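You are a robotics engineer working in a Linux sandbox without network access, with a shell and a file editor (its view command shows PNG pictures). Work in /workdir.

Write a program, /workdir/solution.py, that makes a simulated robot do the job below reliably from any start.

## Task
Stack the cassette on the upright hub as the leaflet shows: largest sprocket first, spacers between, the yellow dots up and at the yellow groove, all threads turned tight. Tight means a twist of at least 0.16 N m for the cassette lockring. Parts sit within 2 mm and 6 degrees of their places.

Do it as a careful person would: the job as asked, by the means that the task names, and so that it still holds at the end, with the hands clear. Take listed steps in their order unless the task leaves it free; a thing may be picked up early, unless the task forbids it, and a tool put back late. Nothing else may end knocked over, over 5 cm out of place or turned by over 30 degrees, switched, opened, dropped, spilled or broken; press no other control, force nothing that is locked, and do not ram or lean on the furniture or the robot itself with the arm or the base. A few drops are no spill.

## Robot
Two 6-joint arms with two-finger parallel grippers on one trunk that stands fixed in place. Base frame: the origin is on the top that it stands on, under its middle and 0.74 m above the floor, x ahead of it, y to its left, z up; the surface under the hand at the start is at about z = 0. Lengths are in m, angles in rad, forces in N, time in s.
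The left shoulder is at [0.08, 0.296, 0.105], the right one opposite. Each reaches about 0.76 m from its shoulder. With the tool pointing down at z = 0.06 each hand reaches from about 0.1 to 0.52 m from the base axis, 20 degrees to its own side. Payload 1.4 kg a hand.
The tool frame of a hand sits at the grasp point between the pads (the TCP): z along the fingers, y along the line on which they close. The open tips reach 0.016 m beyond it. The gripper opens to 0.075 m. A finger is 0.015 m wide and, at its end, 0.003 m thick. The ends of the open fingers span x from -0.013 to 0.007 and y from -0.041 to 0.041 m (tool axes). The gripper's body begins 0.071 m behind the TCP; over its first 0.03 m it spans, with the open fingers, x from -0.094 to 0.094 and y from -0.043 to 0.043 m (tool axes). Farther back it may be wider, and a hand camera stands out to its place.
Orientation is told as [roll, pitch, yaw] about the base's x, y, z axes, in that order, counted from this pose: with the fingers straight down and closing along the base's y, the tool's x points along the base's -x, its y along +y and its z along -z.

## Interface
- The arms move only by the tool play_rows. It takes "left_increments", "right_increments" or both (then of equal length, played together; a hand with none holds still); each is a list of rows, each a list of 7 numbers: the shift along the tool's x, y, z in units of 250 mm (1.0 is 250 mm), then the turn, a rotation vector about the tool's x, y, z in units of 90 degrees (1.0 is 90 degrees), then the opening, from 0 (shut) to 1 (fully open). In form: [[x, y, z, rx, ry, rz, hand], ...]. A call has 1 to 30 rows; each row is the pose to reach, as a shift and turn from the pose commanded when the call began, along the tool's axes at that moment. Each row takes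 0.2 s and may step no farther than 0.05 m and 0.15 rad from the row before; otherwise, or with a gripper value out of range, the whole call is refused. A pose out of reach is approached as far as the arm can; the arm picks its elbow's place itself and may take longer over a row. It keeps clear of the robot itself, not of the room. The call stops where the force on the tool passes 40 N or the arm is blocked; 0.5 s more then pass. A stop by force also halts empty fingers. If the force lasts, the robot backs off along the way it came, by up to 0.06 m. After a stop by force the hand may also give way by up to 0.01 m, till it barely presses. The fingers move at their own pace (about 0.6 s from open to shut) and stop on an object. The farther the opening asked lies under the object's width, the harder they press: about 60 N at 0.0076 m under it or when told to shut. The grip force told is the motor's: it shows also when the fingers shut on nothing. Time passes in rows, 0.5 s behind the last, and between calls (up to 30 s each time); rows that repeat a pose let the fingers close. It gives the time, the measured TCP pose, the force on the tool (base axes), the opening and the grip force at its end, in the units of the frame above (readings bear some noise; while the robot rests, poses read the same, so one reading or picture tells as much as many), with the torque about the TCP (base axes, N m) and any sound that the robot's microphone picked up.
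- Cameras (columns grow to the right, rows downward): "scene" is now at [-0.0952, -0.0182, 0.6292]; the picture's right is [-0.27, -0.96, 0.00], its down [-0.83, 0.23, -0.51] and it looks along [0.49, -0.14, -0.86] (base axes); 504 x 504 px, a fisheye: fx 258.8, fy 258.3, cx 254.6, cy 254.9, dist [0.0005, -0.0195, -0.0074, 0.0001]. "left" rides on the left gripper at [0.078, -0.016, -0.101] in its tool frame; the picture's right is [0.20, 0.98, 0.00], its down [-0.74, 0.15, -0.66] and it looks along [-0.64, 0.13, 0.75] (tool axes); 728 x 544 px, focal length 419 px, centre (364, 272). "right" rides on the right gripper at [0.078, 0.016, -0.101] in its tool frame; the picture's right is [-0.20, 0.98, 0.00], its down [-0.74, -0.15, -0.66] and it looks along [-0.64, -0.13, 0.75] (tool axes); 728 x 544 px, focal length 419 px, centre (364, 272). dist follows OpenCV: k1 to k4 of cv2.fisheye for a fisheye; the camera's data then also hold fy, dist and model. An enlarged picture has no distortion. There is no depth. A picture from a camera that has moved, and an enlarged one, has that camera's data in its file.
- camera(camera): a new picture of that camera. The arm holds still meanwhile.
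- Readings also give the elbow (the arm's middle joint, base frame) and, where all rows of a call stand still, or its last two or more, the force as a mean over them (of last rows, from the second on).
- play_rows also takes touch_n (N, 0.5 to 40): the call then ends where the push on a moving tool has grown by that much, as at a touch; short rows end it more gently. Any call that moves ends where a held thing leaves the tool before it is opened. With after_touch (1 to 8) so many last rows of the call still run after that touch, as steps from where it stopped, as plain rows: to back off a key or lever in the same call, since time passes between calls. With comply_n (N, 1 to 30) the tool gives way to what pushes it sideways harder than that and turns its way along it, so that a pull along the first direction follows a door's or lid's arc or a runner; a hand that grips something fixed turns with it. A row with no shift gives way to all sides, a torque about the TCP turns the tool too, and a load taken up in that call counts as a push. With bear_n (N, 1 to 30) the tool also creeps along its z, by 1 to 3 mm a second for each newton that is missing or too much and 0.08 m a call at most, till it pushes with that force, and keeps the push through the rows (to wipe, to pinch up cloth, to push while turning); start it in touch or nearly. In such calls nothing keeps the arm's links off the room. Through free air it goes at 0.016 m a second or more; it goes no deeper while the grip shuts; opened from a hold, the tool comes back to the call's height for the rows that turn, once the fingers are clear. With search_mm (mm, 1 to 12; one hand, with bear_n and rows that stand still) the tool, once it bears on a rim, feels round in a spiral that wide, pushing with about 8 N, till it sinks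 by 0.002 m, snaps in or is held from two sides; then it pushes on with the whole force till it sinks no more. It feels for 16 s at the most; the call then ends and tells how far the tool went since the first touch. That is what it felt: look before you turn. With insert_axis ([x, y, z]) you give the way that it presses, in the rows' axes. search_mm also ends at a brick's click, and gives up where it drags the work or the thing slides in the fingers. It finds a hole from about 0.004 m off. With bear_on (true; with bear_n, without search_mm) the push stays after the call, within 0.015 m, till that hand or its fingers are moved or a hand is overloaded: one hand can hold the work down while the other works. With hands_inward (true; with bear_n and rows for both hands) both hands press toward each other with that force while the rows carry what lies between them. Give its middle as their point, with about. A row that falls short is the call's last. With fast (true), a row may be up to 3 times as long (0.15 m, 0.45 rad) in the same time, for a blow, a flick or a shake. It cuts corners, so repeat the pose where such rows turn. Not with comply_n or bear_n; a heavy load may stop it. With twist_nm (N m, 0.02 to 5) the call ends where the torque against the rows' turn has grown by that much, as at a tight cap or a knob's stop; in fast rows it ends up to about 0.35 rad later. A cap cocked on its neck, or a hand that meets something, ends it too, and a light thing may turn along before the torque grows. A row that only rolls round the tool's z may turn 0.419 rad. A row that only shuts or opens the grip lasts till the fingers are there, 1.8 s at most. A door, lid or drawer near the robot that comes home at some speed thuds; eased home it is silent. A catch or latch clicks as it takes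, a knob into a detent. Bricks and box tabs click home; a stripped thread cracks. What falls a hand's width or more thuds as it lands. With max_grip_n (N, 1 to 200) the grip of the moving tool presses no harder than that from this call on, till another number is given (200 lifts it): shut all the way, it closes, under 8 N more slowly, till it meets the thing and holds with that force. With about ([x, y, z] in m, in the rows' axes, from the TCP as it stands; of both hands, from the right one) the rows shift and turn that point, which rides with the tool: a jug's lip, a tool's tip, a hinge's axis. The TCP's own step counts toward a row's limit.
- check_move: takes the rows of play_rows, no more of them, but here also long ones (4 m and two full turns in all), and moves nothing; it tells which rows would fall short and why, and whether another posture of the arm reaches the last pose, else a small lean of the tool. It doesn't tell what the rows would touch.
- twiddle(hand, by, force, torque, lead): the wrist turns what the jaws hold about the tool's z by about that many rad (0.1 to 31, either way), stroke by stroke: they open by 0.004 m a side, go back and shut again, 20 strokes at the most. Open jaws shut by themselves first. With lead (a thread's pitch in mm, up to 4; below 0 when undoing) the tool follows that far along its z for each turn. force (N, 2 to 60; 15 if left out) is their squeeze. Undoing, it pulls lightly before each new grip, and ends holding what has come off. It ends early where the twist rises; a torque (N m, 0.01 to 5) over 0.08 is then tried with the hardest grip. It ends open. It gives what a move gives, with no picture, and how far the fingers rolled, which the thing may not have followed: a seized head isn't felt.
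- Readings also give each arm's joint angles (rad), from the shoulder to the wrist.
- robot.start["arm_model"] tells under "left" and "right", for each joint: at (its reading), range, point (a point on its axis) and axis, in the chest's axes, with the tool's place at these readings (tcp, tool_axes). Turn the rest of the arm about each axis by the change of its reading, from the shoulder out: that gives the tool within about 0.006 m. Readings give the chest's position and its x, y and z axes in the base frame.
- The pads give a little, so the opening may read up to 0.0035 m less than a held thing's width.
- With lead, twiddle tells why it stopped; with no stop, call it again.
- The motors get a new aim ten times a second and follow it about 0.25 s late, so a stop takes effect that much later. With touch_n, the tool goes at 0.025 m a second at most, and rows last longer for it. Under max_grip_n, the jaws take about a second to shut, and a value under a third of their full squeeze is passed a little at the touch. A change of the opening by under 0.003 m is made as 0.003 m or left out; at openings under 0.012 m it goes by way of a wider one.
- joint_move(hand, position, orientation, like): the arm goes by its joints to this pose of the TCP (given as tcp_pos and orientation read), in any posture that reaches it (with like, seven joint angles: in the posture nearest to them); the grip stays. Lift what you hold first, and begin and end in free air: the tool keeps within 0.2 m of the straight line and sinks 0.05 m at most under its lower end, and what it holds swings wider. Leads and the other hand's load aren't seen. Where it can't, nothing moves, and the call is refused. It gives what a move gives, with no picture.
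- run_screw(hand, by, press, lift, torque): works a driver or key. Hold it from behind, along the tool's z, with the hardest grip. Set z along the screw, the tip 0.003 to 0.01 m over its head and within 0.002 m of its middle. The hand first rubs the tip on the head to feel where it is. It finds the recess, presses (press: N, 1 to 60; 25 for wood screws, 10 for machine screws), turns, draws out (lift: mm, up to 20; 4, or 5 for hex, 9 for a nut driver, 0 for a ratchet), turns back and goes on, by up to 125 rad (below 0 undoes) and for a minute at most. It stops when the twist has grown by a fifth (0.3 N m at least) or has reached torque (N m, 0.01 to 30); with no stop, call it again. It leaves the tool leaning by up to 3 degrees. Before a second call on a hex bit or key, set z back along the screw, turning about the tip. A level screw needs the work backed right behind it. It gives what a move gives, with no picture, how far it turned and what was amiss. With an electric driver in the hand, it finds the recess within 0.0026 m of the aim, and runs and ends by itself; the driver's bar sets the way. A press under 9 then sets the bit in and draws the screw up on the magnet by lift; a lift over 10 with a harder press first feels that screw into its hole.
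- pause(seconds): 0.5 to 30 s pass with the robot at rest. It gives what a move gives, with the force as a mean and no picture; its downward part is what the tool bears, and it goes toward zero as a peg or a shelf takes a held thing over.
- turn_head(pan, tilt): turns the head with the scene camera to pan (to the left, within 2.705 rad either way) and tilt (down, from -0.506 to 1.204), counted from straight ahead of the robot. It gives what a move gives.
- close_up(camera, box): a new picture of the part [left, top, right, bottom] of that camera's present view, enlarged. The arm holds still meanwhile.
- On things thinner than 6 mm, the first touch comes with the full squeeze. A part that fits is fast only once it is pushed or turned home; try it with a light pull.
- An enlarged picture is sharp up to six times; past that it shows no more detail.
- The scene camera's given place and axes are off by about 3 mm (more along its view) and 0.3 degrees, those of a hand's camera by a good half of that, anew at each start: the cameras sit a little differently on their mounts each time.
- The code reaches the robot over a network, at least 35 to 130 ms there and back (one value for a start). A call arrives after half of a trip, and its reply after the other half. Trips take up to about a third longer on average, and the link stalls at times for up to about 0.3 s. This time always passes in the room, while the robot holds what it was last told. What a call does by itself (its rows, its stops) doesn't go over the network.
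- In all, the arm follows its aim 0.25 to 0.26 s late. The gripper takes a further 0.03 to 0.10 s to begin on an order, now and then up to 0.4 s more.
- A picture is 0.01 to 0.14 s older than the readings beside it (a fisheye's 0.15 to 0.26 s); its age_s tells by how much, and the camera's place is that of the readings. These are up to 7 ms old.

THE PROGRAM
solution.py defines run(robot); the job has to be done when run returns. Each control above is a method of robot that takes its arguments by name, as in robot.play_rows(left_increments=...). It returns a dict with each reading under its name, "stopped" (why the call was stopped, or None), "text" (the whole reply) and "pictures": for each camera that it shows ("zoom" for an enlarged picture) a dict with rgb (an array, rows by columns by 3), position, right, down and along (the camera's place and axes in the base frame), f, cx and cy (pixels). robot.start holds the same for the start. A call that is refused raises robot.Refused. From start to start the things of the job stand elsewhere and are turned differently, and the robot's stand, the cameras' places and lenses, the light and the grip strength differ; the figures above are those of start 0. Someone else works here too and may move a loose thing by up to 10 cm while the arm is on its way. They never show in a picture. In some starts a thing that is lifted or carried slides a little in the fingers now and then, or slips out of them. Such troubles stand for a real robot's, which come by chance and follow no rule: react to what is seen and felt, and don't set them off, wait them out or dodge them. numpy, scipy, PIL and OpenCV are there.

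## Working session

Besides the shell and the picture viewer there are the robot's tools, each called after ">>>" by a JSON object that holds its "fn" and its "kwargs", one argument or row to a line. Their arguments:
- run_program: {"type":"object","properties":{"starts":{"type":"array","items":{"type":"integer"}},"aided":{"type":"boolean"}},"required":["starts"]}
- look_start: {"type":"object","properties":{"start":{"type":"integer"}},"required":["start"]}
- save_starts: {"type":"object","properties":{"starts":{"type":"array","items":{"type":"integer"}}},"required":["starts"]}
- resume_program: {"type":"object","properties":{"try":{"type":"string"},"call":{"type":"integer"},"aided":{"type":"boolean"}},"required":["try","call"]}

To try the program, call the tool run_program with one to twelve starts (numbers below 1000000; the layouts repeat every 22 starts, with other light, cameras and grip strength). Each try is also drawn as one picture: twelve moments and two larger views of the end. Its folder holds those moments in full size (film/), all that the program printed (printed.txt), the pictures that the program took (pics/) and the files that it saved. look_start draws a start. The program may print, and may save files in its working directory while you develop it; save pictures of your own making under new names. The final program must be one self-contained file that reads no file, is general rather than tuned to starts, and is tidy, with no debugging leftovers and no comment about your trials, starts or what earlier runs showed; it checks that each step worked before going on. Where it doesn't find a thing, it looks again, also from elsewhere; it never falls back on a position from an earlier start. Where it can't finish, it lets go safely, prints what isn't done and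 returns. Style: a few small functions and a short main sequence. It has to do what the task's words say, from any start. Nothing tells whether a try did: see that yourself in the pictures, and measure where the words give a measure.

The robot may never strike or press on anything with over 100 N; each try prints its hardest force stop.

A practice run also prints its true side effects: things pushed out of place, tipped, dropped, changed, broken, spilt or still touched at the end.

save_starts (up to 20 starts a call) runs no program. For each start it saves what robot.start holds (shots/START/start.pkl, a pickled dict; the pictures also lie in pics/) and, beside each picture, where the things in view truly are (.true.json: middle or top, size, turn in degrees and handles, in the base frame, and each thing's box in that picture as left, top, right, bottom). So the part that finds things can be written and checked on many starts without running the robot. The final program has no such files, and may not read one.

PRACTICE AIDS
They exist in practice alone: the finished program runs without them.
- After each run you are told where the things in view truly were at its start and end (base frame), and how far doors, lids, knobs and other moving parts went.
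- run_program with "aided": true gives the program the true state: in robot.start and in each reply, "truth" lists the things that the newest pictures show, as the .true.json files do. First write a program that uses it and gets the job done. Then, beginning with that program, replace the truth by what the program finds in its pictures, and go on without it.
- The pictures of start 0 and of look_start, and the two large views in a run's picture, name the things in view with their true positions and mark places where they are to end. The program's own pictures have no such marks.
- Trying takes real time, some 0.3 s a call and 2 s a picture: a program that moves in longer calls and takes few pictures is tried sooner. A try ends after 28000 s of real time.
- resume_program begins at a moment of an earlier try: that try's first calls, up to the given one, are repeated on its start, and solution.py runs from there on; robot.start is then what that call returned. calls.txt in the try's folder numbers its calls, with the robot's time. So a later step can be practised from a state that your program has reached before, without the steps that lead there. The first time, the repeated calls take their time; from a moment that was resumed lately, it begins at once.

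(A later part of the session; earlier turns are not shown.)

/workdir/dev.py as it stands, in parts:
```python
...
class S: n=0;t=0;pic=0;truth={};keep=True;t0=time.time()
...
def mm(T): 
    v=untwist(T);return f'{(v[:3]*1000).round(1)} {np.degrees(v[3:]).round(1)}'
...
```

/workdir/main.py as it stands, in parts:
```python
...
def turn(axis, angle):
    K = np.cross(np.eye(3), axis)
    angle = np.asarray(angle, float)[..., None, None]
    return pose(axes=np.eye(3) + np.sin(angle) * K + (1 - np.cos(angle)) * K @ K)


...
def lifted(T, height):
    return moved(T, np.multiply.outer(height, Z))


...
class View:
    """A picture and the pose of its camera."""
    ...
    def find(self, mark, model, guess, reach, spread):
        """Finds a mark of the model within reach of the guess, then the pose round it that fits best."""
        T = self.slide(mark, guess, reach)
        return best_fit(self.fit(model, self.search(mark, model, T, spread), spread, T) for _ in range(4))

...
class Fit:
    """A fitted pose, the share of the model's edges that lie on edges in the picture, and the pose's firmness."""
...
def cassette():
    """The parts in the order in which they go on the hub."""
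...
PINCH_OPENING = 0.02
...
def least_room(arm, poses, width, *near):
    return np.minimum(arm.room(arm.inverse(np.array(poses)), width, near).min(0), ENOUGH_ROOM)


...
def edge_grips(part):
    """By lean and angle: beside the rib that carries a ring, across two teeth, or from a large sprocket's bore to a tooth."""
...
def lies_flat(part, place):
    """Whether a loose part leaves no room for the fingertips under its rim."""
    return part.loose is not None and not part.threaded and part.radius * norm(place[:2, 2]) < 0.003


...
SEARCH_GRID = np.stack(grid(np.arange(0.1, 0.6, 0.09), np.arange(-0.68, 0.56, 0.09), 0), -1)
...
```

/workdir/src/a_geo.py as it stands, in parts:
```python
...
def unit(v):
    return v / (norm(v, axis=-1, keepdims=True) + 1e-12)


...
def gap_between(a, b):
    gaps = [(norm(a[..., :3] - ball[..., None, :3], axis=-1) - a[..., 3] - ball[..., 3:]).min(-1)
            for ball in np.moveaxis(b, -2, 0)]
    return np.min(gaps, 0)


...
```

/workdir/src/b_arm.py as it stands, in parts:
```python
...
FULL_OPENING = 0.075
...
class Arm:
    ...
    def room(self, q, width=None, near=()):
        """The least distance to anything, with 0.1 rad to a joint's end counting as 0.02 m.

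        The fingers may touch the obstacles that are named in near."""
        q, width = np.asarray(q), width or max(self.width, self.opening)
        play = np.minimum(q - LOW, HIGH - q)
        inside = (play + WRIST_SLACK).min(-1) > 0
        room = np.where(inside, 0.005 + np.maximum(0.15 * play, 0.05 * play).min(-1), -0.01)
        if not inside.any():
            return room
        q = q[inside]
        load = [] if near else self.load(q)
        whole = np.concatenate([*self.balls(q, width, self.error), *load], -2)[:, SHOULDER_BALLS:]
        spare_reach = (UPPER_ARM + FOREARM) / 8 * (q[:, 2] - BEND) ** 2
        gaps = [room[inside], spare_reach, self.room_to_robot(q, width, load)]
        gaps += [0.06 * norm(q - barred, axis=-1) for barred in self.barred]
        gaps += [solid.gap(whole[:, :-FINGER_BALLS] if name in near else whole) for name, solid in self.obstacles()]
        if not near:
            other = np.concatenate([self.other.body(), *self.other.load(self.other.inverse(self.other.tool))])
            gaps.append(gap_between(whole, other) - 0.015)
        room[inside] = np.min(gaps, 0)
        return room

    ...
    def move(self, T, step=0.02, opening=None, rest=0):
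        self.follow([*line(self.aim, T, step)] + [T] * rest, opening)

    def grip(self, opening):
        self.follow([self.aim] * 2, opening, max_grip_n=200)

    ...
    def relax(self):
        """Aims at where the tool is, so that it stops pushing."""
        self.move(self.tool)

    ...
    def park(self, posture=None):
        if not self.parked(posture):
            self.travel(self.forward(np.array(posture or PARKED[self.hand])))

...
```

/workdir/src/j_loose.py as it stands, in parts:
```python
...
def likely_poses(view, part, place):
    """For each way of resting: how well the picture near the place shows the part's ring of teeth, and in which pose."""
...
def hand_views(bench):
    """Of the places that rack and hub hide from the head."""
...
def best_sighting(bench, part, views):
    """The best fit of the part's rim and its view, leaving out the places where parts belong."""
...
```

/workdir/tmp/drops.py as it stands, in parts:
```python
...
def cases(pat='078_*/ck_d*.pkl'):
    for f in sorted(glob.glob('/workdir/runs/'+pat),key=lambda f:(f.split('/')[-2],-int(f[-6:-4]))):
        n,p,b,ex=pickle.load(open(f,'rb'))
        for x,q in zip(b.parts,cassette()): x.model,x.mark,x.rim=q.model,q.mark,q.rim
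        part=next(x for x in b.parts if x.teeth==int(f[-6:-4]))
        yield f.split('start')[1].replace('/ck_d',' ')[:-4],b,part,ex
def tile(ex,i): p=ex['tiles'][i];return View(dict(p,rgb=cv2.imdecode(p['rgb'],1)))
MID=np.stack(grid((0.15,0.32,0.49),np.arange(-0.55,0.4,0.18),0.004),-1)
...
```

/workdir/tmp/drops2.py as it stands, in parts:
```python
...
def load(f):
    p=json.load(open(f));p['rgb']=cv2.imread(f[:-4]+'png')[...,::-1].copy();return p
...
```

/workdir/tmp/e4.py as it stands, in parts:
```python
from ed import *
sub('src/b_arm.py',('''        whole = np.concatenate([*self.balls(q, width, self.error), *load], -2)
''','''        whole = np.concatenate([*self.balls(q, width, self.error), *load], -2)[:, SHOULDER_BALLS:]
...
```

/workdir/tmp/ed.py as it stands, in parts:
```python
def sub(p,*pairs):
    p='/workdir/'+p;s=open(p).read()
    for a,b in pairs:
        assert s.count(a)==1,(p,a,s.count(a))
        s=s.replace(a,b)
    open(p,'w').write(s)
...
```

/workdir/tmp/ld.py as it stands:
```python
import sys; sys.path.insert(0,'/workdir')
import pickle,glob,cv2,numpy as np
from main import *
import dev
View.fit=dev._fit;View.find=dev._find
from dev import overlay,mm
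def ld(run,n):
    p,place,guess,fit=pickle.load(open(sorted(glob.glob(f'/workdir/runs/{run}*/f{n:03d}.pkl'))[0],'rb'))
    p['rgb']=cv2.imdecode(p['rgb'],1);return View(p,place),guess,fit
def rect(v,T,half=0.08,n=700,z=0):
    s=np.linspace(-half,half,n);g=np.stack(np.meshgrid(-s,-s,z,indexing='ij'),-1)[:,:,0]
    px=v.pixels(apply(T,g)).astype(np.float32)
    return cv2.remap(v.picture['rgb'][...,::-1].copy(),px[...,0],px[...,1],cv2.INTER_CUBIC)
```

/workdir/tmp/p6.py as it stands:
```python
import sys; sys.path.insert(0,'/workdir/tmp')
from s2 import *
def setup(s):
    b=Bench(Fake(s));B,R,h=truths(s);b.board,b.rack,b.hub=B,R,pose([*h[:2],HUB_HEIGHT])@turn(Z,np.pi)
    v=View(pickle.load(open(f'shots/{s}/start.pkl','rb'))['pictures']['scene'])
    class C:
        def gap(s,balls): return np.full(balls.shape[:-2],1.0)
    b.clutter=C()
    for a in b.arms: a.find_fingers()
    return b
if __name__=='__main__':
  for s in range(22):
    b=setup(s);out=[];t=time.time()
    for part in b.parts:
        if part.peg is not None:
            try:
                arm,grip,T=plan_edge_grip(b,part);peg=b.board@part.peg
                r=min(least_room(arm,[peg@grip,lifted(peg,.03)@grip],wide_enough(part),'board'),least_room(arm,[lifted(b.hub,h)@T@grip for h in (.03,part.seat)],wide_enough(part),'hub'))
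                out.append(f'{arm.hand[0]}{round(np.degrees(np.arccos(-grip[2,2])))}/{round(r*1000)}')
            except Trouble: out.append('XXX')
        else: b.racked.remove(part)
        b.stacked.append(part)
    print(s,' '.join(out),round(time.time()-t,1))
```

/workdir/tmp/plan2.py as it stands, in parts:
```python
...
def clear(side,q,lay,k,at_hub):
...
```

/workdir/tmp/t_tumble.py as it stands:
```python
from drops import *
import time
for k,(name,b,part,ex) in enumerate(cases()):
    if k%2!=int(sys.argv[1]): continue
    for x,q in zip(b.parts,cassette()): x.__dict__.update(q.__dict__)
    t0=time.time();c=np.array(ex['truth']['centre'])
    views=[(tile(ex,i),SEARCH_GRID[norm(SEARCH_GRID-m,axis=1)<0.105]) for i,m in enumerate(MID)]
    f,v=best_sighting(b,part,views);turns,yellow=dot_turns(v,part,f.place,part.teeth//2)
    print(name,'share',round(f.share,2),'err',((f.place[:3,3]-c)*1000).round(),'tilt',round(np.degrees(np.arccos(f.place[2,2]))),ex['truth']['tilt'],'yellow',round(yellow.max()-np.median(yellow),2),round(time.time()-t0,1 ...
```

```bash
cd /workdir && cat src/j_loose.py src/k_job.py; cat tmp/sol_drop.py; cat tmp/drop.json; cat tmp/sumd.sh
```

```text
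# ---------------------------------------------------------------- a part that has gone astray

SEARCH_CELL = 0.002
SEARCH_GRID = np.stack(grid(np.arange(0.1, 0.6, 0.09), np.arange(-0.68, 0.56, 0.09), 0), -1)


def resting_poses(part, place):
    """Ways in which a part may lie or lean there, most of them nearly level."""
    count = np.arange(30 + 6 * part.teeth)
    tilts = 0.9 * (count / len(count)) ** 0.7
    return lifted(pose(place), part.radius * np.sin(tilts)) @ twist(np.c_[0 * polar(1, tilts), polar(tilts, 2.4 * count)])


def likely_poses(view, part, place):
    """For each way of resting: how well the picture near the place shows the part's ring of teeth, and in which pose."""
    span, eye = np.arange(-64, 64) * SEARCH_CELL, view.place[:3, 3]
    shifts = np.stack(np.meshgrid(span, span, 0, indexing="ij"), -1)[:, :, 0]
    spots, around = view.pixels(place + shifts), np.arange(0, 2 * np.pi, 0.001 / part.radius)
    shade = sample(view.tint("light" if part.teeth else part.model[0][0]), spots)[..., 0]
    ripple = shade - ndimage.gaussian_filter(shade, 2)
    spectrum = fft.fft2(view.shows(spots) * ripple / (ndimage.gaussian_filter(abs(ripple), 2) + 0.015))
    near = abs(shifts).max(-1) < 0.05
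    for T in resting_poses(part, place):
        sight, rim = apply(T, polar(0.96 * part.radius - 0.0005, around)) - eye, np.zeros(shade.shape, np.complex64)
        cells = np.rint((eye - sight * eye[2] / sight[:, 2:] - place)[:, :2] / SEARCH_CELL).astype(int)
        np.add.at(rim, tuple(cells.T % len(span)), np.exp(-1j * part.teeth * (around - np.pi / 2)))
        match = fft.ifft2(spectrum * fft.fft2(rim).conj()) * near
        cell = best(abs(match) if part.teeth else match.real)
        yield abs(match[cell]), moved(T, shifts[cell] * (1 - T[2, 3] / eye[2])) @ turn(Z, np.angle(match[cell]) / max(part.teeth, 1))


def head_views(bench):
    for middle in np.stack(grid((0.145, 0.325, 0.505), np.arange(-0.635, 0.56, 0.18), 0), -1):
        yield bench.look(middle, 0.34), SEARCH_GRID[norm(SEARCH_GRID - middle, axis=1) < 0.09]


def hand_views(bench):
    """Of the places that rack and hub hide from the head."""
    for middle in (bench.rack @ pose(0.13 * X))[:3, 3] * (1, 1, 0), bench.hub[:3, 3] * (1.4, 1.4, 0):
        for arm in bench.arms:
            with contextlib.suppress(Trouble):
                arm.travel(arm.vantage(middle, direction(arm, middle, 0, 1.3), 0.35), FULL_OPENING)
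                view = arm.look()
                arm.park()
                yield view, SEARCH_GRID[view.shows(view.pixels(SEARCH_GRID))]


def best_sighting(bench, part, views):
    """The best fit of the part's rim and its view, leaving out the places where parts belong."""
    homes = [bench.board @ other.peg for other in bench.parts[bench.parts.index(part):] if other.peg is not None]
    homes += [bench.slot(part)] if part in bench.racked else []
    homes = np.array(homes + [lifted(bench.hub, other.seat) for other in bench.parts])[:, :3, 3]
    found = [(score, T, view) for view, places in views for place in places for score, T in likely_poses(view, part, place)
             if norm(np.cross(homes - T[:3, 3], unit(view.place[:3, 3] - T[:3, 3])), axis=1).min() > 0.012]
    found = sorted(found, key=lambda candidate: -candidate[0])[:6]
    fits = [(view.find(part.rim, part.rim, T, 0.004, [0.006] * 3 + [0.08, 0.08, 0.02]), view) for _, T, view in found]
    return max(fits, key=lambda candidate: candidate[0].share, default=(Fit(None, 0, None), None))


def find_loose(bench, part):
    """The pose of a part that lies anywhere but in its place, or None."""
    fit, view = best_sighting(bench, part, head_views(bench))
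    if fit.share < 0.56 and part.taken:
        fit, view = best_sighting(bench, part, hand_views(bench))
    if fit.share < 0.56:
        return None
    T = by_face(view, part, fit.place) if part.teeth else fit.place
    on_board = (abs(inv(bench.board) @ T)[:2, 3] < BOARD_HALF).all()
    least = part.radius * norm(T[:2, 2]) + 0.001 + 0.007 * part.threaded + RACK_FLOOR * on_board
    return view.at_height(T, least) if T[2, 3] < least + 0.008 else T


def catch_rim(arm, part, T):
    """Grips with the fingertips pressed on the bench, and softly, since a hard grip would ride over the rim."""
    arm.move(lifted(T, 0.008), 0.01)
    arm.settle(lifted(T, 0.008))
    arm.move(lifted(arm.aim, -0.012), 0.005, rest=1)
    arm.follow([arm.aim] * 6, 0, max_grip_n=25)
    if not part.fits(arm.width):
        raise Trouble(f"the fingers have missed {part.name}")


def prop_on_rack(bench, arm, part, place, grip):
    """A grip on the very rim doesn't last, but it serves to lay a large sprocket with one side on the rack."""
    ends = moved(place, RANDOM.uniform(-0.3, 0.3, (20000, 3)) * (1, 1, 0))
    discs = carried(ends, np.array([(0, 0, 0, part.radius)]))
    on_edge = abs(Solid(bench.rack, [*RACK_HALF, 1]).gap(discs) + 0.024) < 0.004
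    ends, on_rails = ends[on_edge], Solid(bench.rack, [*RAILS_HALF, 1]).gap(discs[on_edge]) < 0
    ways = lifted(place + np.multiply.outer(np.arange(5) / 4, ends - place), 0.044)
    rooms = [solid.gap(carried(ways, part.balls())) for name, solid in bench.obstacles() if name != part.name]
    room = np.minimum(np.min(rooms, (0, 1)), least_room(arm, ways @ grip, part.span + 0.01, part.name))
    chosen = np.argmax(np.minimum(room, 0.004) - 0.01 * norm((ends - place)[:, :3, 3], axis=1))
    down = lifted(ends[chosen], max((0.032 if on_rails[chosen] else 0.016) - place[2, 3], 0))
    catch_rim(arm, part, place @ grip)
    arm.follow(np.array([lifted(place, 0.02), ways[0, 0], *line(*ways[::4, chosen], 0.045), down, down]) @ grip)
    let_go(arm, 0.02)


def offer(bench, giver):
    """Holds the part out and has the other hand look at it; gives its pose and the grip for that hand."""
    part, taker = giver.part, giver.other
    for _ in range(4):
        taker.park()
        place, grip = plan_hand_over(bench, giver)
        giver.travel(place @ giver.hold)
        toward = free_face(giver.hold) * place[:3, 2] - 0.5 * (place @ grip)[:3, 2]
        taker.travel(taker.vantage(place[:3, 3], toward, 0.1 + 1.6 * part.radius, 0.3, place @ grip), FULL_OPENING)
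        seen = spot_flat(taker, part, giver.held, 0.025)
        turned = pose(axes=(inv(seen) @ giver.held)[:3, :3])
        if norm(untwist(turned)) < 0.2:
            return seen, grip
        giver.hold = turned @ giver.hold
    raise Trouble(f"the dot of {part.name} is not found")


def hand_over(bench, giver):
    part, taker = giver.part, giver.other
    seen, grip = offer(bench, giver)
    if is_pinch(grip):
        pinch(taker, part, seen, grip)
    else:
        taker.travel(seen @ clear_of(part, grip), part.span + 0.008)
        seen = spot_flat(taker, part, seen, 0.012)
        approach(taker, part, seen, grip)
        grip_edges(taker, part, seen @ grip)
    taker.take(part, grip, giver.way_back[::-1] @ grip)
    away, giver.part = giver.held @ clear_of(part, giver.hold), None
    giver.relax()
    giver.grip(min(giver.width + PINCH_OPENING, FULL_OPENING))
    giver.move(away, 0.008)


# ---------------------------------------------------------------- the job

def draw_back(arm):
    """Opens the fingers and takes them out of whatever they are at."""
    arm.part = None
    arm.play([arm.aim] * 2, np.clip(arm.width + 0.012, PINCH_OPENING, FULL_OPENING))
    if not arm.parked():
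        arm.play(line(arm.aim, arm.aim @ pose(-0.04 * Z), 0.01))


def start_over(bench, part):
    """Draws the empty hands back, and looks where things are now."""
    for arm in bench.arms:
        draw_back(arm)
    bench.survey()
    part.loose = find_loose(bench, part)


def off_axis(bench, arm):
    return norm((arm.held - bench.hub)[:2, 3])


def lift_off(bench, arm):
    """Takes the held part straight up, if it is at the hub."""
    if off_axis(bench, arm) < 0.03 and height_over(arm, bench.hub) < HOVER:
        arm.move(lifted(arm.aim, HOVER + PUSH - height_over(arm, bench.hub)), 0.005)
    arm.other.park()


def clear_hands(bench):
    """Parks both arms; one of them may have to wait for the other."""
    with contextlib.suppress(Trouble):
        bench.arms[1].park()
    for arm in bench.arms:
        arm.park()


def fetch(bench, part):
    retry(10 if part.taken else 5, lambda: (fetch_racked if part.peg is None and part.loose is None else fetch_flat)(bench, part),
          lambda: start_over(bench, part))


def holder(bench):
    return next(arm for arm in bench.arms if arm.part)


def ready_holder(bench):
    """The arm that holds the part, once it does so in a grip that suits the hub."""
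    for _ in range(4):
        arm = holder(bench)
        if arm.part.dot_known and room_at_hub(bench, arm, arm.part, arm.hold) > 0:
            return arm
        retry(3, lambda: hand_over(bench, arm), lambda: draw_back(arm.other))
    raise Trouble(f"no hand gets a grip on {holder(bench).part.name} that suits the hub")


def put_on(bench, part):
    step = put_on_pinched if part.peg is None else start_thread if part.threaded else put_on_by_edge
    retry(4 if part.peg is None else 6, lambda: step(bench, ready_holder(bench)), lambda: lift_off(bench, holder(bench)))
    arm = holder(bench)
    if part.threaded:
        return tighten(bench, arm)
    with contextlib.suppress(Trouble):
        (leave_pinched if part.peg is None else leave_edges)(bench, arm)


def is_home(bench, part):
    """Whether the part is in its place; one that was left at the hub and lies nowhere else is rubbed home."""
    at_hub = min(off_axis(bench, arm) for arm in bench.arms) < 0.1
    bench.stacked.append(part)
    for _ in range(4):
        clear_hands(bench)
        if at_hub and is_seated(bench, part):
            return True
        part.loose = find_loose(bench, part)
        if part.loose is not None or part.threaded or not at_hub:
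            break
        with contextlib.suppress(Trouble):
            rub_home(bench, part)
    bench.stacked.remove(part)
    return False


def stack(bench, part):
    for _ in range(3):
        with contextlib.suppress(Dropped):
            fetch(bench, part)
            put_on(bench, part)
        if is_home(bench, part):
            return
    raise Trouble(f"{part.name} does not stay in its place on the hub")


def prepare(bench):
    for arm in bench.arms:
        arm.find_fingers()
        arm.rise()
        arm.find_fingers()
    bench.survey()
    for arm in bench.arms[::-1]:
        arm.other.park()
        arm.find_fingers()
        calibrate(bench, arm)


def put_back(bench, arm):
    lift_off(bench, arm)
    arm.travel(arm.way_back[0] @ arm.hold)
    arm.follow(np.repeat(arm.lag @ arm.way_back @ arm.hold, 2, 0))


def give_up(bench, trouble):
    """Puts back what a hand holds, takes the hands away and tells what is missing."""
    for arm in bench.arms:
        with contextlib.suppress(Trouble, Dropped):
            if arm.part:
                put_back(bench, arm)
        draw_back(arm)
    print(f"Stopped: {trouble}. Not done: {bench.parts[len(bench.stacked)].name} and all that comes after it.")


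def run(robot):
    bench = Bench(robot)
    try:
        prepare(bench)
        for part in bench.parts:
            stack(bench, part)
        print("The cassette is stacked and the lockring is tight.")
    except Exception as trouble:
        give_up(bench, trouble)
import sys; sys.path.insert(0,'/workdir')
from dev import *
import traceback,json
CFG=json.load(open('/workdir/tmp/drop.json'))
NAMES={36:'thirty six',32:'thirty two',28:'twenty eight',24:'twenty four',21:'twenty one',18:'eighteen',16:'sixteen',14:'fourteen',12:'twelve',11:'eleven'}
rng=np.random.default_rng();T0=time.time()
_fetch=main.fetch;done=set()
def fetch(b,part):
    _fetch(b,part);i=b.parts.index(part)
    if i in CFG['drop'] and i not in done:
        done.add(i);arm=holder(b);got=[];arm.follow=lambda poses,*a,**k:got.extend(poses)
        try: arm.travel(lifted(b.hub,HIGH_HOVER)@arm.hold)
        except Trouble: pass
        finally: del arm.follow
        k=int(rng.integers(0,max(2,min(len(got)-6,9))))
        if k: arm.follow(got[:k])
        note('DROP',part.name,'row',k,'of',len(got),mm(arm.held));arm.part=None;arm.play([arm.aim]*2,arm.width+0.012);raise Dropped
main.fetch=fetch
_fl=main.find_loose
def fl(b,part):
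    r=_fl(b,part);t=S.truth.get(NAMES.get(part.teeth,'')+' tooth sprocket')
    note('LOOSE',None if r is None else ((r[:3,3]*1000).round(),round(np.degrees(np.arccos(r[2,2])))),'dot',part.dot_known,t and (t['centre'],t['tilt']));checkpoint(f'l{S.n}',b);return r
main.find_loose=fl
def run(robot):
    b=Bench(Rec(robot));S.keep=False
    try:
        prepare(b)
        for part in b.parts[:CFG['last']+1]:
            if time.time()-T0>CFG['limit']: break
            checkpoint(str(b.parts.index(part)),b);stack(b,part)
    except Exception as e:
        note('TROUBLE',repr(e),[(x.name,x.lineno) for x in traceback.extract_tb(e.__traceback__) if x.name not in('g','<lambda>','retry')][1:]);checkpoint('end',b);give_up(b,e)
{"drop":[0,1,2],"last":2,"limit":900}
for r in /workdir/runs/$1*; do echo == $(basename $r); grep -h "DROP\|LOOSE\|TROUBLE\|STACKED\|!!\|??\|hand_over\|prop_on" $r/log.txt | grep -v "torque grew" | sed -E 's/^\[([0-9]+) [^]]*\]/\1/; s/ tooth sprocket/T/; s/play_rows stopped in//; s/; the commanded.*//; s/(hand_over|prop_on_rack) ([a-z]+) .* w /\1 \2 w /; s/array//g' | uniq -f1 | cut -c1-${2:-140}; done
```

```bash
cd /workdir && nproc && free -m | head -2 && for s in 469 476; do echo == $s; grep -n "other arm\|hand_over\|TROUBLE\|LOOSE\|DROP" runs/079_start$s/log.txt | cut -c1-260 | head -24; done; cat dev.py | head -120
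```

```text
2
               total        used        free      shared  buff/cache   available
Mem:            3984         391        3266          13         603        3592
== 469
32:[59 125s 109r] DROP the 36 tooth sprocket row 4 of 27 [471.   17.3 214.9] [ -37.  -109.3   61.6]
41:[82 133s 159r] LOOSE (array([538.,  71.,   1.]), 0) dot True ([0.54, 0.067, 0.001], 0)
70:[122 199s 278r] LOOSE (array([483.,  71.,  16.]), 168) dot False ([0.485, 0.067, 0.016], 12)
96:[142 276s 362r] hand_over left P [313.6  50.5 420.2] lag [-1.  -1.3  1.2] [-0.1 -0.5  0.1] F [2.1, -0.5, 1.4] w 74.9 0.0
104:[157 320s 418r] hand_over right P [295.5 -70.9 344.8] lag [-0.1 -0.7 -0. ] [-0.1  0.  -0.2] F [0.3, 1.4, 0.6] w 21.2 0.1
105:[159 329s 428r]   !! ['left hand out of reach, approached as far as the arm can: row 7 (row 7: the arm would meet the other arm; short by 0.017 m and 0.052 rad)']
128:[195 410s 507r] DROP spacer 1 row 0 of 11 [ 268.5 -344.4   54.2] [  0.4  -0.3 127.3]
142:[235 482s 584r] LOOSE None dot True None
174:[286 587s 707r] DROP the 32 tooth sprocket row 8 of 25 [422.8 -55.4 291.6] [ -29.5 -108.7   92.9]
183:[309 594s 752r] LOOSE (array([ 377., -101.,    6.]), 175) dot False ([0.379, -0.105, 0.006], 175)
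193:[336 618s 804r] LOOSE (array([ 377., -101.,    6.]), 175) dot False ([0.379, -0.105, 0.006], 175)
203:[362 638s 853r] LOOSE (array([ 377., -101.,    6.]), 175) dot False ([0.379, -0.105, 0.006], 175)
213:[388 658s 913r] LOOSE (array([ 377., -101.,    6.]), 175) dot False ([0.379, -0.105, 0.006], 175)
223:[414 679s 972r] LOOSE (array([ 377., -101.,    6.]), 175) dot False ([0.379, -0.105, 0.006], 175)
233:[440 700s 1034r] LOOSE (array([ 377., -101.,    6.]), 175) dot False ([0.379, -0.105, 0.006], 175)
243:[466 720s 1097r] LOOSE (array([ 377., -101.,    6.]), 175) dot False ([0.379, -0.105, 0.006], 175)
253:[492 740s 1150r] LOOSE (array([ 377., -101.,    6.]), 175) dot False ([0.379, -0.105, 0.006], 175)
263:[518 760s 1205r] LOOSE (array([ 377., -101.,    6.]), 175) dot False ([0.379, -0.105, 0.006], 175)
273:[544 779s 1254r] LOOSE (array([ 377., -101.,    6.]), 175) dot False ([0.379, -0.105, 0.006], 175)
276:[544 779s 1254r] TROUBLE Trouble('no hand can pick up the 32 tooth sprocket') [('stack', 1825), ('fetch', 9), ('fetch', 1777), ('fetch_flat', 1352), ('hover_over', 1340), ('plan_edge_grip', 1125)]
== 476
32:[57 115s 103r] DROP the 36 tooth sprocket row 4 of 33 [379.4 168.6 129.5] [-20.2 -94.5  57.7]
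40:[80 123s 166r] LOOSE (array([243., 176.,  56.]), 133) dot False ([0.249, 0.178, 0.055], 133)
66:[105 212s 258r] hand_over left P [162.3 -83.7 258.5] lag [ 0.2 -0.9  0.9] [-0.1 -0.   0.1] F [0.1, -1.7, -1.1] w 74.7 0.1
67:[107 222s 271r]   !! ['right hand out of reach, approached as far as the arm can: row 9 (row 9: the arm would meet the other arm; short by 0.019 m and 0.087 rad)']
69:[109 225s 275r]   !! ['left hand out of reach, approached as far as the arm can: row 1 (row 1: the arm would meet the other arm; short by 0.044 m and 0.122 rad)']
71:[109 225s 275r] TROUBLE Trouble('the left arm was held up') [('stack', 1826), ('put_on', 1797), ('lift_off', 1765), ('park', 415), ('travel', 402), ('follow', 332)]
"""dev harness: logging, overlays, checkpoints"""
import sys; sys.path.insert(0,'/workdir')
import main,pickle,time,os,glob,inspect
from main import *
np.set_printoptions(precision=2,suppress=True,linewidth=220)
class S: n=0;t=0;pic=0;truth={};keep=True;t0=time.time()
def note(*a): print(f'[{S.n} {S.t:.0f}s {time.time()-S.t0:.0f}r]',*a,file=open('log.txt','a'))
def mm(T): 
    v=untwist(T);return f'{(v[:3]*1000).round(1)} {np.degrees(v[3:]).round(1)}'
class Rec:
    def __init__(s,robot): s.r=robot;s.start=robot.start;s.Refused=robot.Refused;s.see(robot.start)
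    def see(s,r):
        for t in r.get('truth',[]) or []: S.truth[t.get('name')]=t
    def __getattr__(s,name):
        if name.startswith('__'): raise AttributeError(name)
        f=getattr(s.r,name)
        def g(**k):
            r=f(**k);S.n+=1;S.t=r.get('time',S.t);s.see(r)
            if name=='play_rows' and 'out of reach' in r['text']: note('  !!',[l for l in r['text'].split('\n') if 'out of reach' in l])
            snd=[l for l in r['text'].split('\n') if 'sound' in l or 'heard' in l]
            if r.get('stopped') or snd: note('  !!',name,r.get('stopped'),snd)
            return r
        return g
    def __reduce__(s): return (int,())
_fit=View.fit
def overlay(view,model,Ts):
    im=cv2.cvtColor(view.picture['rgb'],cv2.COLOR_RGB2BGR).copy()
    for T,c in zip(Ts,((255,128,0),(0,0,255))):
        for name,e in model:
            for u,v in view.outline(e,T)[1].clip(-999,3000): cv2.circle(im,(int(round(u*8)),int(round(v*8))),6,c,-1,cv2.LINE_AA,3)
    return im
def report(self,model,guess,f):
    g=guess.reshape(-1,4,4);g=g[len(g)//2]
    S.last=(self,f);who=inspect.stack()[2].function;S.pic+=1
    note(f'f{S.pic:03d}',who,'share',round(f.share,2),'off',mm(inv(g)@f.place),'at',(f.place[:3,3]*1000).round(1))
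    cv2.imwrite(f'f{S.pic:03d}_{who}.jpg',overlay(self,model,[g,f.place]),[1,90])
    if S.keep: pickle.dump((dict(self.picture,rgb=cv2.imencode('.png',self.picture['rgb'])[1]),self.place,guess,f.place),open(f'f{S.pic:03d}.pkl','wb'))
def fit(self,model,guess,*a,**k):
    f=_fit(self,model,guess,*a,**k)
    if not S.inside and inspect.stack()[2].function!='best_fit' and inspect.stack()[1].function!='<genexpr>': report(self,model,guess,f)
    return f
def find(self,mark,model,guess,*a,**k):
    S.inside=True;f=_find(self,mark,model,guess,*a,**k);S.inside=False
    report(self,model,guess,f)
    return f
_find=View.find;S.inside=False
View.fit=fit;View.find=find
def state(a,msg=''):
    note(msg,a.hand,'P',(a.tool[:3,3]*1000).round(1),'lag',((a.tool[:3,3]-a.aim[:3,3])*1000).round(1),np.degrees(untwist(a.tool@inv(a.aim))[3:]).round(1),'F',a.reply[a.hand+'_wrist_force'],'w',round(a.width*1000,1),a.reply[a.hand+'_gripper_force'])
import copyreg,types
def checkpoint(name,bench,**extra):
    ms=[(p.model,p.mark,p.rim) for p in bench.parts]
    for p in bench.parts: p.model=p.mark=p.rim=None
    pickle.dump((S.n,S.pic,bench,extra),open(f'ck_{name}.pkl','wb'));note('CHECKPOINT',name,'call',S.n)
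    for p,m in zip(bench.parts,ms): p.model,p.mark,p.rim=m
def restore(robot,run,name):
    path=sorted(glob.glob(f'/workdir/runs/{run}*/ck_{name}.pkl'))[0]
    S.n,S.pic,bench,extra=pickle.load(open(path,'rb'));bench.robot=robot
    for a in bench.arms: a.robot=robot;a.__dict__.setdefault('barred',[]);a.__dict__.setdefault('part',None);a.__dict__.setdefault('hold',np.eye(4));a.__dict__.setdefault('span',0)
    for p,q in zip(bench.parts,cassette()): p.__dict__.update(dict(q.__dict__,rolled=p.rolled,loose=getattr(p,'loose',None)))
    return bench,extra
def spy(name):
    if not hasattr(main,name): return
    f=getattr(main,name)
    def g(*a,**k):
        t=time.time();r=f(*a,**k)
        if name=='plan_pinch':
            arm,grip,angle=r;back=-grip[:3,2];tip=(grip@pose(0.016*Z))[:3,3]
            note('plan',a[1].teeth,arm.hand,'from',round(np.degrees(np.arctan2(back[1],back[0]))),'tip',round(np.degrees(np.arctan2(tip[1],tip[0]))),'side',round(grip[2,1]),'turn',round(np.degrees(angle)),'rolled',round(np.degrees(a[1].rolled),1),round(time.time()-t,1))
        elif name=='plan_edge_grip':
            arm,grip,T=r;note('plan',a[1].name,arm.hand,'lean',round(np.degrees(np.arccos(-grip[2,2]))),'head',round(np.degrees(np.arctan2(grip[1,2],grip[0,2]))),'turn',round(np.degrees(heading(T))),round(time.time()-t,1))
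        elif name=='find_loose': note('loose',None if r is None else mm(r))
        elif name=='plan_hand_over': note('offer',mm(r[0]),'grip',mm(r[1]),'hub room',room_at_hub(a[0],a[1].other,a[1].part,r[1]).round(4),round(time.time()-t,1))
        elif name=='slip_on': note('slip_on ->',round(r*1000,1),'depth',round(a[2]*1000,1))
        elif name=='stroke': note('stroke',r,'part',mm(inv(a[0].hub)@a[1].held),'M',a[1].reply[a[1].hand+'_ft_torque'],'w',round(a[1].width*1000,1))
        elif name=='feel_rim': note('rim',round(r*1000,1))
        elif name=='wiggle':
            arm,grip=a[0],a[0].hold;hub=inspect.stack()[1].frame.f_locals.get('hub')
            if hub is not None: note('  wiggle',a[4],'part',mm(inv(hub)@arm.tool@inv(grip)),'aim',mm(inv(hub)@arm.aim@inv(grip)),'F',arm.reply[arm.hand+'_wrist_force'],'w',round(arm.width*1000,1))
        elif name=='is_seated':
            vw,ft=S.last;sight=ft.place[:3,3]-vw.place[:3,3];lie=inv(a[0].hub)@moved(ft.place,sight*((a[0].hub-ft.place)[:2,3]@sight[:2])/(sight[:2]@sight[:2]))
            note('STACKED' if r else '  ?? UNSEATED',a[1].name,mm(lifted(lie,-a[1].seat)))
        elif name=='calibrate': note('error',a[1].hand,np.degrees(a[1].error[:6]),a[1].error[6:]*1000)
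        elif name=='seen_pinch': note('grip change',mm(a[0].hold@inv(r)))
        else:
            for x in list(a)+(list(r) if isinstance(r,tuple) else []):
                if isinstance(x,Arm): state(x,name)
        return r
    setattr(main,name,g);globals()[name]=g
for n in ('plan_pinch','pinch_racked','roll_in_slot','lift_from_slot','plan_edge_grip','slip_on','wiggle','is_seated','calibrate','seen_pinch','fetch_flat','grip_edges','leave_pinched','pinch','hand_over','plan_hand_over','find_loose','catch_rim','prop_on_rack','feel_rim','stroke','start_thread','let_go'): spy(n)

_init=Trouble.__init__
def tinit(self,*a):
    _init(self,*a);note('  ?? trouble',a,[f.function for f in inspect.stack()[1:7] if f.function not in('g','<lambda>','retry')])
Trouble.__init__=tinit
_ff=Arm.find_fingers
def ff(self):
    self_c=self.clearest;self.clearest=-1;m=self.mount;_ff(self);note('fingers',self.hand,round(self.clearest,2),(self.mount[:3,3]*1000).round(1))
    if self.clearest<self_c: self.clearest,self.mount=self_c,m
Arm.find_fingers=ff
_play=Arm.play
def play(self,poses,*a,**k):
    r=_play(self,poses,*a,**k)
    if S.verbose: state(self,'   '+inspect.stack()[2].function+'/'+inspect.stack()[3].function)
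    return r
Arm.play=play;S.verbose=False
def here(robot,run,name):
    import re
    start=re.search(r'start(\d+)',os.getcwd()); start=start.group(1) if start else open('/workdir/tmp/which.txt').read().strip()
    return restore(Rec(robot),f'{run}_start{start}',name)[0]
def lay(b,arm,xy,z=0.07,flip=False):
    """dev only: lets the held part fall flat at xy"""
    part=arm.part
    yaws=turn(Z,AROUND)@turn(X,np.pi*flip)
    for zz in np.arange(z,0.25,0.01):
        places=pose([*xy,zz])@yaws
        room=arm.room(arm.inverse(places@arm.hold))
        if room.max()>0.012: break
    T=places[room.argmax()]@arm.hold;note('lay at',zz,room.max())
    arm.travel(T);arm.part=None
```

```bash
cd /workdir && cat tmp/ck.py; cat tmp/ed.py; cat > tmp/t469.py <<'E'
import sys; sys.path.insert(0,'/workdir')
from dev import *
import dev
dev.note=lambda *a:None
S.n,S.pic,b,extra=pickle.load(open('runs/079_start469/ck_end.pkl','rb'))
for p,q in zip(b.parts,cassette()): p.model,p.mark,p.rim=q.model,q.mark,q.rim
part=b.parts[2];place=part.loose
print(mm(place),mm(b.hub),mm(b.rack),lies_flat(part,place))
grips=turn(Y, np.pi * (place[2, 2] < 0)) @ edge_grips(part)
near=["board", "rack", "foot", "room", part.name]
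for arm in b.arms:
  for nr in (near,near+['clutter'],near+['hub','flange'],near+[p.name for p in b.racked]):
    r=least_room(arm, [lifted(place, height) @ grips for height in (0, 0.015, 0.03)], part.span + 0.008, *nr)
    print(arm.hand,nr[5:7],(r.max(1)*1000).round())
E
python3 tmp/t469.py; ls runs/079_start469/film | tail -3
```

```text
import sys; sys.path.insert(0,'/workdir');sys.path.insert(0,'/workdir/tmp')
from ld import *
import dev,time
dev.note=lambda *a:None
def ck(run,name='end'): return dev.restore(None,run,name)[0]
def why(arm,q,width=None,near=()):
    plate=Solid(pose(arm.base*(1,1,0)),[.034,.093,.049]);q=np.array([q]);width=width or max(arm.width,arm.opening)
    upper,fore,camera,grip=arm.balls(q,width,arm.error);hand,fingers=grip[:,:-14],grip[:,-14:]
    load=carried(arm.forward(q)@inv(arm.hold),arm.part.balls() if arm.part and not near else np.zeros((0,4)))
    parts=dict(upper=upper,fore=fore,cam=camera,hand=hand,fing=fingers);out={'play':0.005+0.15*np.minimum(q-LOW,HIGH-q).min()}
    if load.shape[1]: parts['load']=load
    other=arm.other.body()
    for k,b in parts.items():
        for n,s in arm.obstacles():
            if not (k=='fing' and n in near): out[f'{k}/{n}']=min(out.get(f'{k}/{n}',9),s.gap(b)[0])
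        if not near: out[k+'/other']=gap_between(b,other)[0]-0.015
    upper,fore,camera,grip=arm.balls(q,width,0*arm.error);parts.update(upper=upper,fore=fore,cam=camera,hand=grip[:,:-14],fing=grip[:,-14:])
    for k,b in parts.items():
        if k in('hand','fing','load'): out[k+'/foot']=plate.gap(b)[0]-.011;out[k+'/upper']=gap_between(b,upper)[0]-.011
        out[k+'/pole']=TRUNK.gap(b)[0]
    out['cam/foot']=plate.gap(camera)[0]-.002;out['cam/upper']=gap_between(camera,upper)[0]-.002
    return round(float(arm.room(q,width,near)[0])*1000,1),[(k,round(float(v)*1000,1)) for k,v in sorted(out.items(),key=lambda kv:kv[1])[:4]]
def sub(p,*pairs):
    p='/workdir/'+p;s=open(p).read()
    for a,b in pairs:
        assert s.count(a)==1,(p,a,s.count(a))
        s=s.replace(a,b)
    open(p,'w').write(s)
def between(p,a,b,new):
    p='/workdir/'+p;s=open(p).read();i=s.index(a);j=s.index(b,i) if b else len(s)
    open(p,'w').write(s[:i]+new+s[j:])
[ 376.9 -101.2    6.4] [  -9.3 -176.9    5.8] [ 309.8 -181.7  162. ] [   0.    -0.  -179.9] [304.  20.   0.] [ 0.   0.  11.5] False
left [] [-10. -10. -10. -10. -10. -10. -10.  -7.  -9. -10.  -6.  -8. -10.]
left ['clutter'] [-10. -10. -10. -10. -10. -10.  -9.  -7.  -9. -10.  -6.  -8. -10.]
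left ['hub', 'flange'] [-10. -10. -10. -10. -10. -10. -10.  -7.  -9. -10.  -6.  -8. -10.]
left ['the 28 tooth sprocket', 'the 24 tooth sprocket'] [-10.  -8. -10. -10. -10. -10. -10.  -7.  -9. -10.  -6.  -8. -10.]
right [] [-10. -10. -10. -10. -10. -10.  -9. -10.  -9. -10.  -9. -10. -10.]
right ['clutter'] [-10. -10. -10. -10. -10. -10.  -9. -10.  -9. -10.  -9. -10. -10.]
right ['hub', 'flange'] [-10. -10. -10. -10. -10. -10.  -9. -10.  -9. -10.  -9. -10. -10.]
right ['the 28 tooth sprocket', 'the 24 tooth sprocket'] [-10. -10. -10. -10. -10. -10.  -9. -10.  -9. -10.  -9. -10. -10.]
09_700s.png
10_740s.png
11_798s.png
```

```bash
cd /workdir && cp -r src tmp/src_079 && python3 - <<'E'
import sys; sys.path.insert(0,'tmp')
from ed import *
sub('src/b_arm.py',("gap_between(whole, other) - 0.015","gap_between(whole, other) - 0.03"))
sub('src/a_geo.py',("""        except Trouble:
            recover()
""","""        except Trouble:
            with contextlib.suppress(Trouble):
                recover()
"""))
sub('src/j_loose.py',("""    giver.relax()
    giver.grip(min(giver.width + PINCH_OPENING, FULL_OPENING))
    giver.move(away, 0.008)
""","""    giver.relax()
    giver.grip(min(giver.width + PINCH_OPENING, FULL_OPENING))
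    with contextlib.suppress(Trouble):
        giver.move(away, 0.008)
        giver.park()
"""),
("""    found = [(score, T, view) for view, places in views for place in places for score, T in likely_poses(view, part, place)
             if norm(np.cross(homes - T[:3, 3], unit(view.place[:3, 3] - T[:3, 3])), axis=1).min() > 0.012]
    found = sorted(found, key=lambda candidate: -candidate[0])[:6]
    fits = [(view.find(part.rim, part.rim, T, 0.004, [0.006] * 3 + [0.08, 0.08, 0.02]), view) for _, T, view in found]
    return max(fits, key=lambda candidate: candidate[0].share, default=(Fit(None, 0, None), None))
""","""
    def astray(view, T):
        return norm(np.cross(homes - T[:3, 3], unit(view.place[:3, 3] - T[:3, 3])), axis=1).min() > 0.012

    found = [(score, T, view) for view, places in views for place in places
             for score, T in likely_poses(view, part, place) if astray(view, T)]
    found = sorted(found, key=lambda candidate: -candidate[0])[:6]
    fits = [(view.find(part.rim, part.rim, T, 0.004, [0.006] * 3 + [0.08, 0.08, 0.02]), view) for _, T, view in found]
    fits = [(fit, view) for fit, view in fits if fit.share > (0.56 if part.teeth else 0.7) and astray(view, fit.place)]
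    return max(fits, key=lambda candidate: candidate[0].share, default=(None, None))
"""),
("""    if fit.share < 0.56 and part.taken:
        fit, view = best_sighting(bench, part, hand_views(bench))
    if fit.share < 0.56:
        return None
""","""    if not fit and part.taken:
        fit, view = best_sighting(bench, part, hand_views(bench))
    if not fit:
        return None
"""))
E
grep -h "best_sighting\|<listcomp>" runs/079_start4*/log.txt | awk '{print $4,$5,$6,$7}' | head -5; grep -B12 -h "LOOSE (" runs/079_start4*/log.txt | grep -c . ; cat tmp/sol_dev.py; python3 build.py; python3 tmp/t_tumble.py 1 2>&1 | tail -5
```

```text
f011 best_sighting share 0.58
f012 best_sighting share 0.56
f013 best_sighting share 0.2
f014 best_sighting share 0.31
f015 best_sighting share 0.4
337
import sys; sys.path.insert(0,'/workdir')
from dev import *
import resource,traceback
_stack=main.stack
def stack(bench,part):
    checkpoint(str(bench.parts.index(part)),bench);return _stack(bench,part)
main.stack=stack
_give=main.give_up
def give(bench,e):
    note('TROUBLE',e,[x.name for x in traceback.extract_tb(e.__traceback__) if x.name not in('g','<lambda>','retry')][2:]);checkpoint('end',bench);_give(bench,e)
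main.give_up=give
def run(robot):
    main.run(Rec(robot))
    note('mem',resource.getrusage(0).ru_maxrss//1024,'cpu',time.process_time())
Traceback (most recent call last):
  File "/workdir/tmp/t_tumble.py", line 8, in <module>
    f,v=best_sighting(b,part,views);turns,yellow=dot_turns(v,part,f.place,part.teeth//2)
                                                                  ^^^^^^^
AttributeError: 'NoneType' object has no attribute 'place'
```

```bash
cd /workdir && cat tmp/t_tumble.py; sed -i 's/f,v=best_sighting(b,part,views);/f,v=best_sighting(b,part,views)\n    if not f: print("none");continue\n    /' tmp/t_tumble.py; timeout 500 python3 tmp/t_tumble.py 1 2>&1 | tail -14 | cut -c1-150
```

```text
from drops import *
import time
for k,(name,b,part,ex) in enumerate(cases()):
    if k%2!=int(sys.argv[1]): continue
    for x,q in zip(b.parts,cassette()): x.__dict__.update(q.__dict__)
    t0=time.time();c=np.array(ex['truth']['centre'])
    views=[(tile(ex,i),SEARCH_GRID[norm(SEARCH_GRID-m,axis=1)<0.105]) for i,m in enumerate(MID)]
    f,v=best_sighting(b,part,views);turns,yellow=dot_turns(v,part,f.place,part.teeth//2)
    print(name,'share',round(f.share,2),'err',((f.place[:3,3]-c)*1000).round(),'tilt',round(np.degrees(np.arccos(f.place[2,2]))),ex['truth']['tilt'],'yellow',round(yellow.max()-np.median(yellow),2),round(time.time()-t0,1))
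none
441 32 share 0.87 err [-2.  3. -5.] tilt 14 13 yellow 0.11 10.9
none
442 28 share 0.69 err [ 4.  3. -8.] tilt 11 11 yellow 0.16 9.9
445 36 share 0.71 err [ 8. -0. -4.] tilt 14 166 yellow 0.04 11.7
445 28 share 0.79 err [ 9. -0. -5.] tilt 12 12 yellow 0.13 9.0
447 32 share 0.91 err [ 3.  4. -3.] tilt 0 0 yellow 0.16 10.5
448 32 share 0.66 err [ 1. -1. -2.] tilt 0 180 yellow 0.05 10.7
450 32 share 0.98 err [ 6.  2. -0.] tilt 5 175 yellow 0.0 10.5
452 36 share 0.77 err [1. 5. 0.] tilt 12 168 yellow 0.03 12.4
none
454 32 share 0.72 err [ 1. -2. -2.] tilt 12 168 yellow 0.03 10.7
```

```bash
cd /workdir && cat > tmp/t_none.py <<'E'
from drops import *
import main
_f=main.View.find;sh=[]
def ff(*a,**k):
    r=_f(*a,**k);sh.append((round(r.share,2),(r.place[:3,3]*1000).round()));return r
main.View.find=ff
for k,(name,b,part,ex) in enumerate(cases()):
    if k not in (1,5,21): continue
    for x,q in zip(b.parts,cassette()): x.__dict__.update(q.__dict__)
    views=[(tile(ex,i),SEARCH_GRID[norm(SEARCH_GRID-m,axis=1)<0.105]) for i,m in enumerate(MID)];sh.clear()
    f,v=best_sighting(b,part,views);print(name,f,ex['truth']['centre'],ex['truth']['tilt'],max(sh,key=lambda s:s[0]))
E
python3 tmp/t_none.py
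```

```text
440 32 None [0.443, 0.27, 0.069] 122 (np.float64(0.36), array([440., 299.,  24.]))
442 36 None [0.55, 0.003, 0.004] 0 (np.float64(0.52), array([551.,   6.,  -1.]))
452 28 None [0.362, -0.013, 0.04] 138 (np.float64(0.44), array([397., 132.,  13.]))
```

```bash
cd /workdir && cp tmp/sol_dev.py solution.py && cp main.py tmp/main_080.py && timeout 300 python3 tmp/dry.py 0 3 2>&1 | tail -4 | cut -c1-200
```

```text
3  (19,6)l r ~(21,6)l r ~l r l r l r l r l r r r r r r lock r 110 lean25 rows 3650 48s
```

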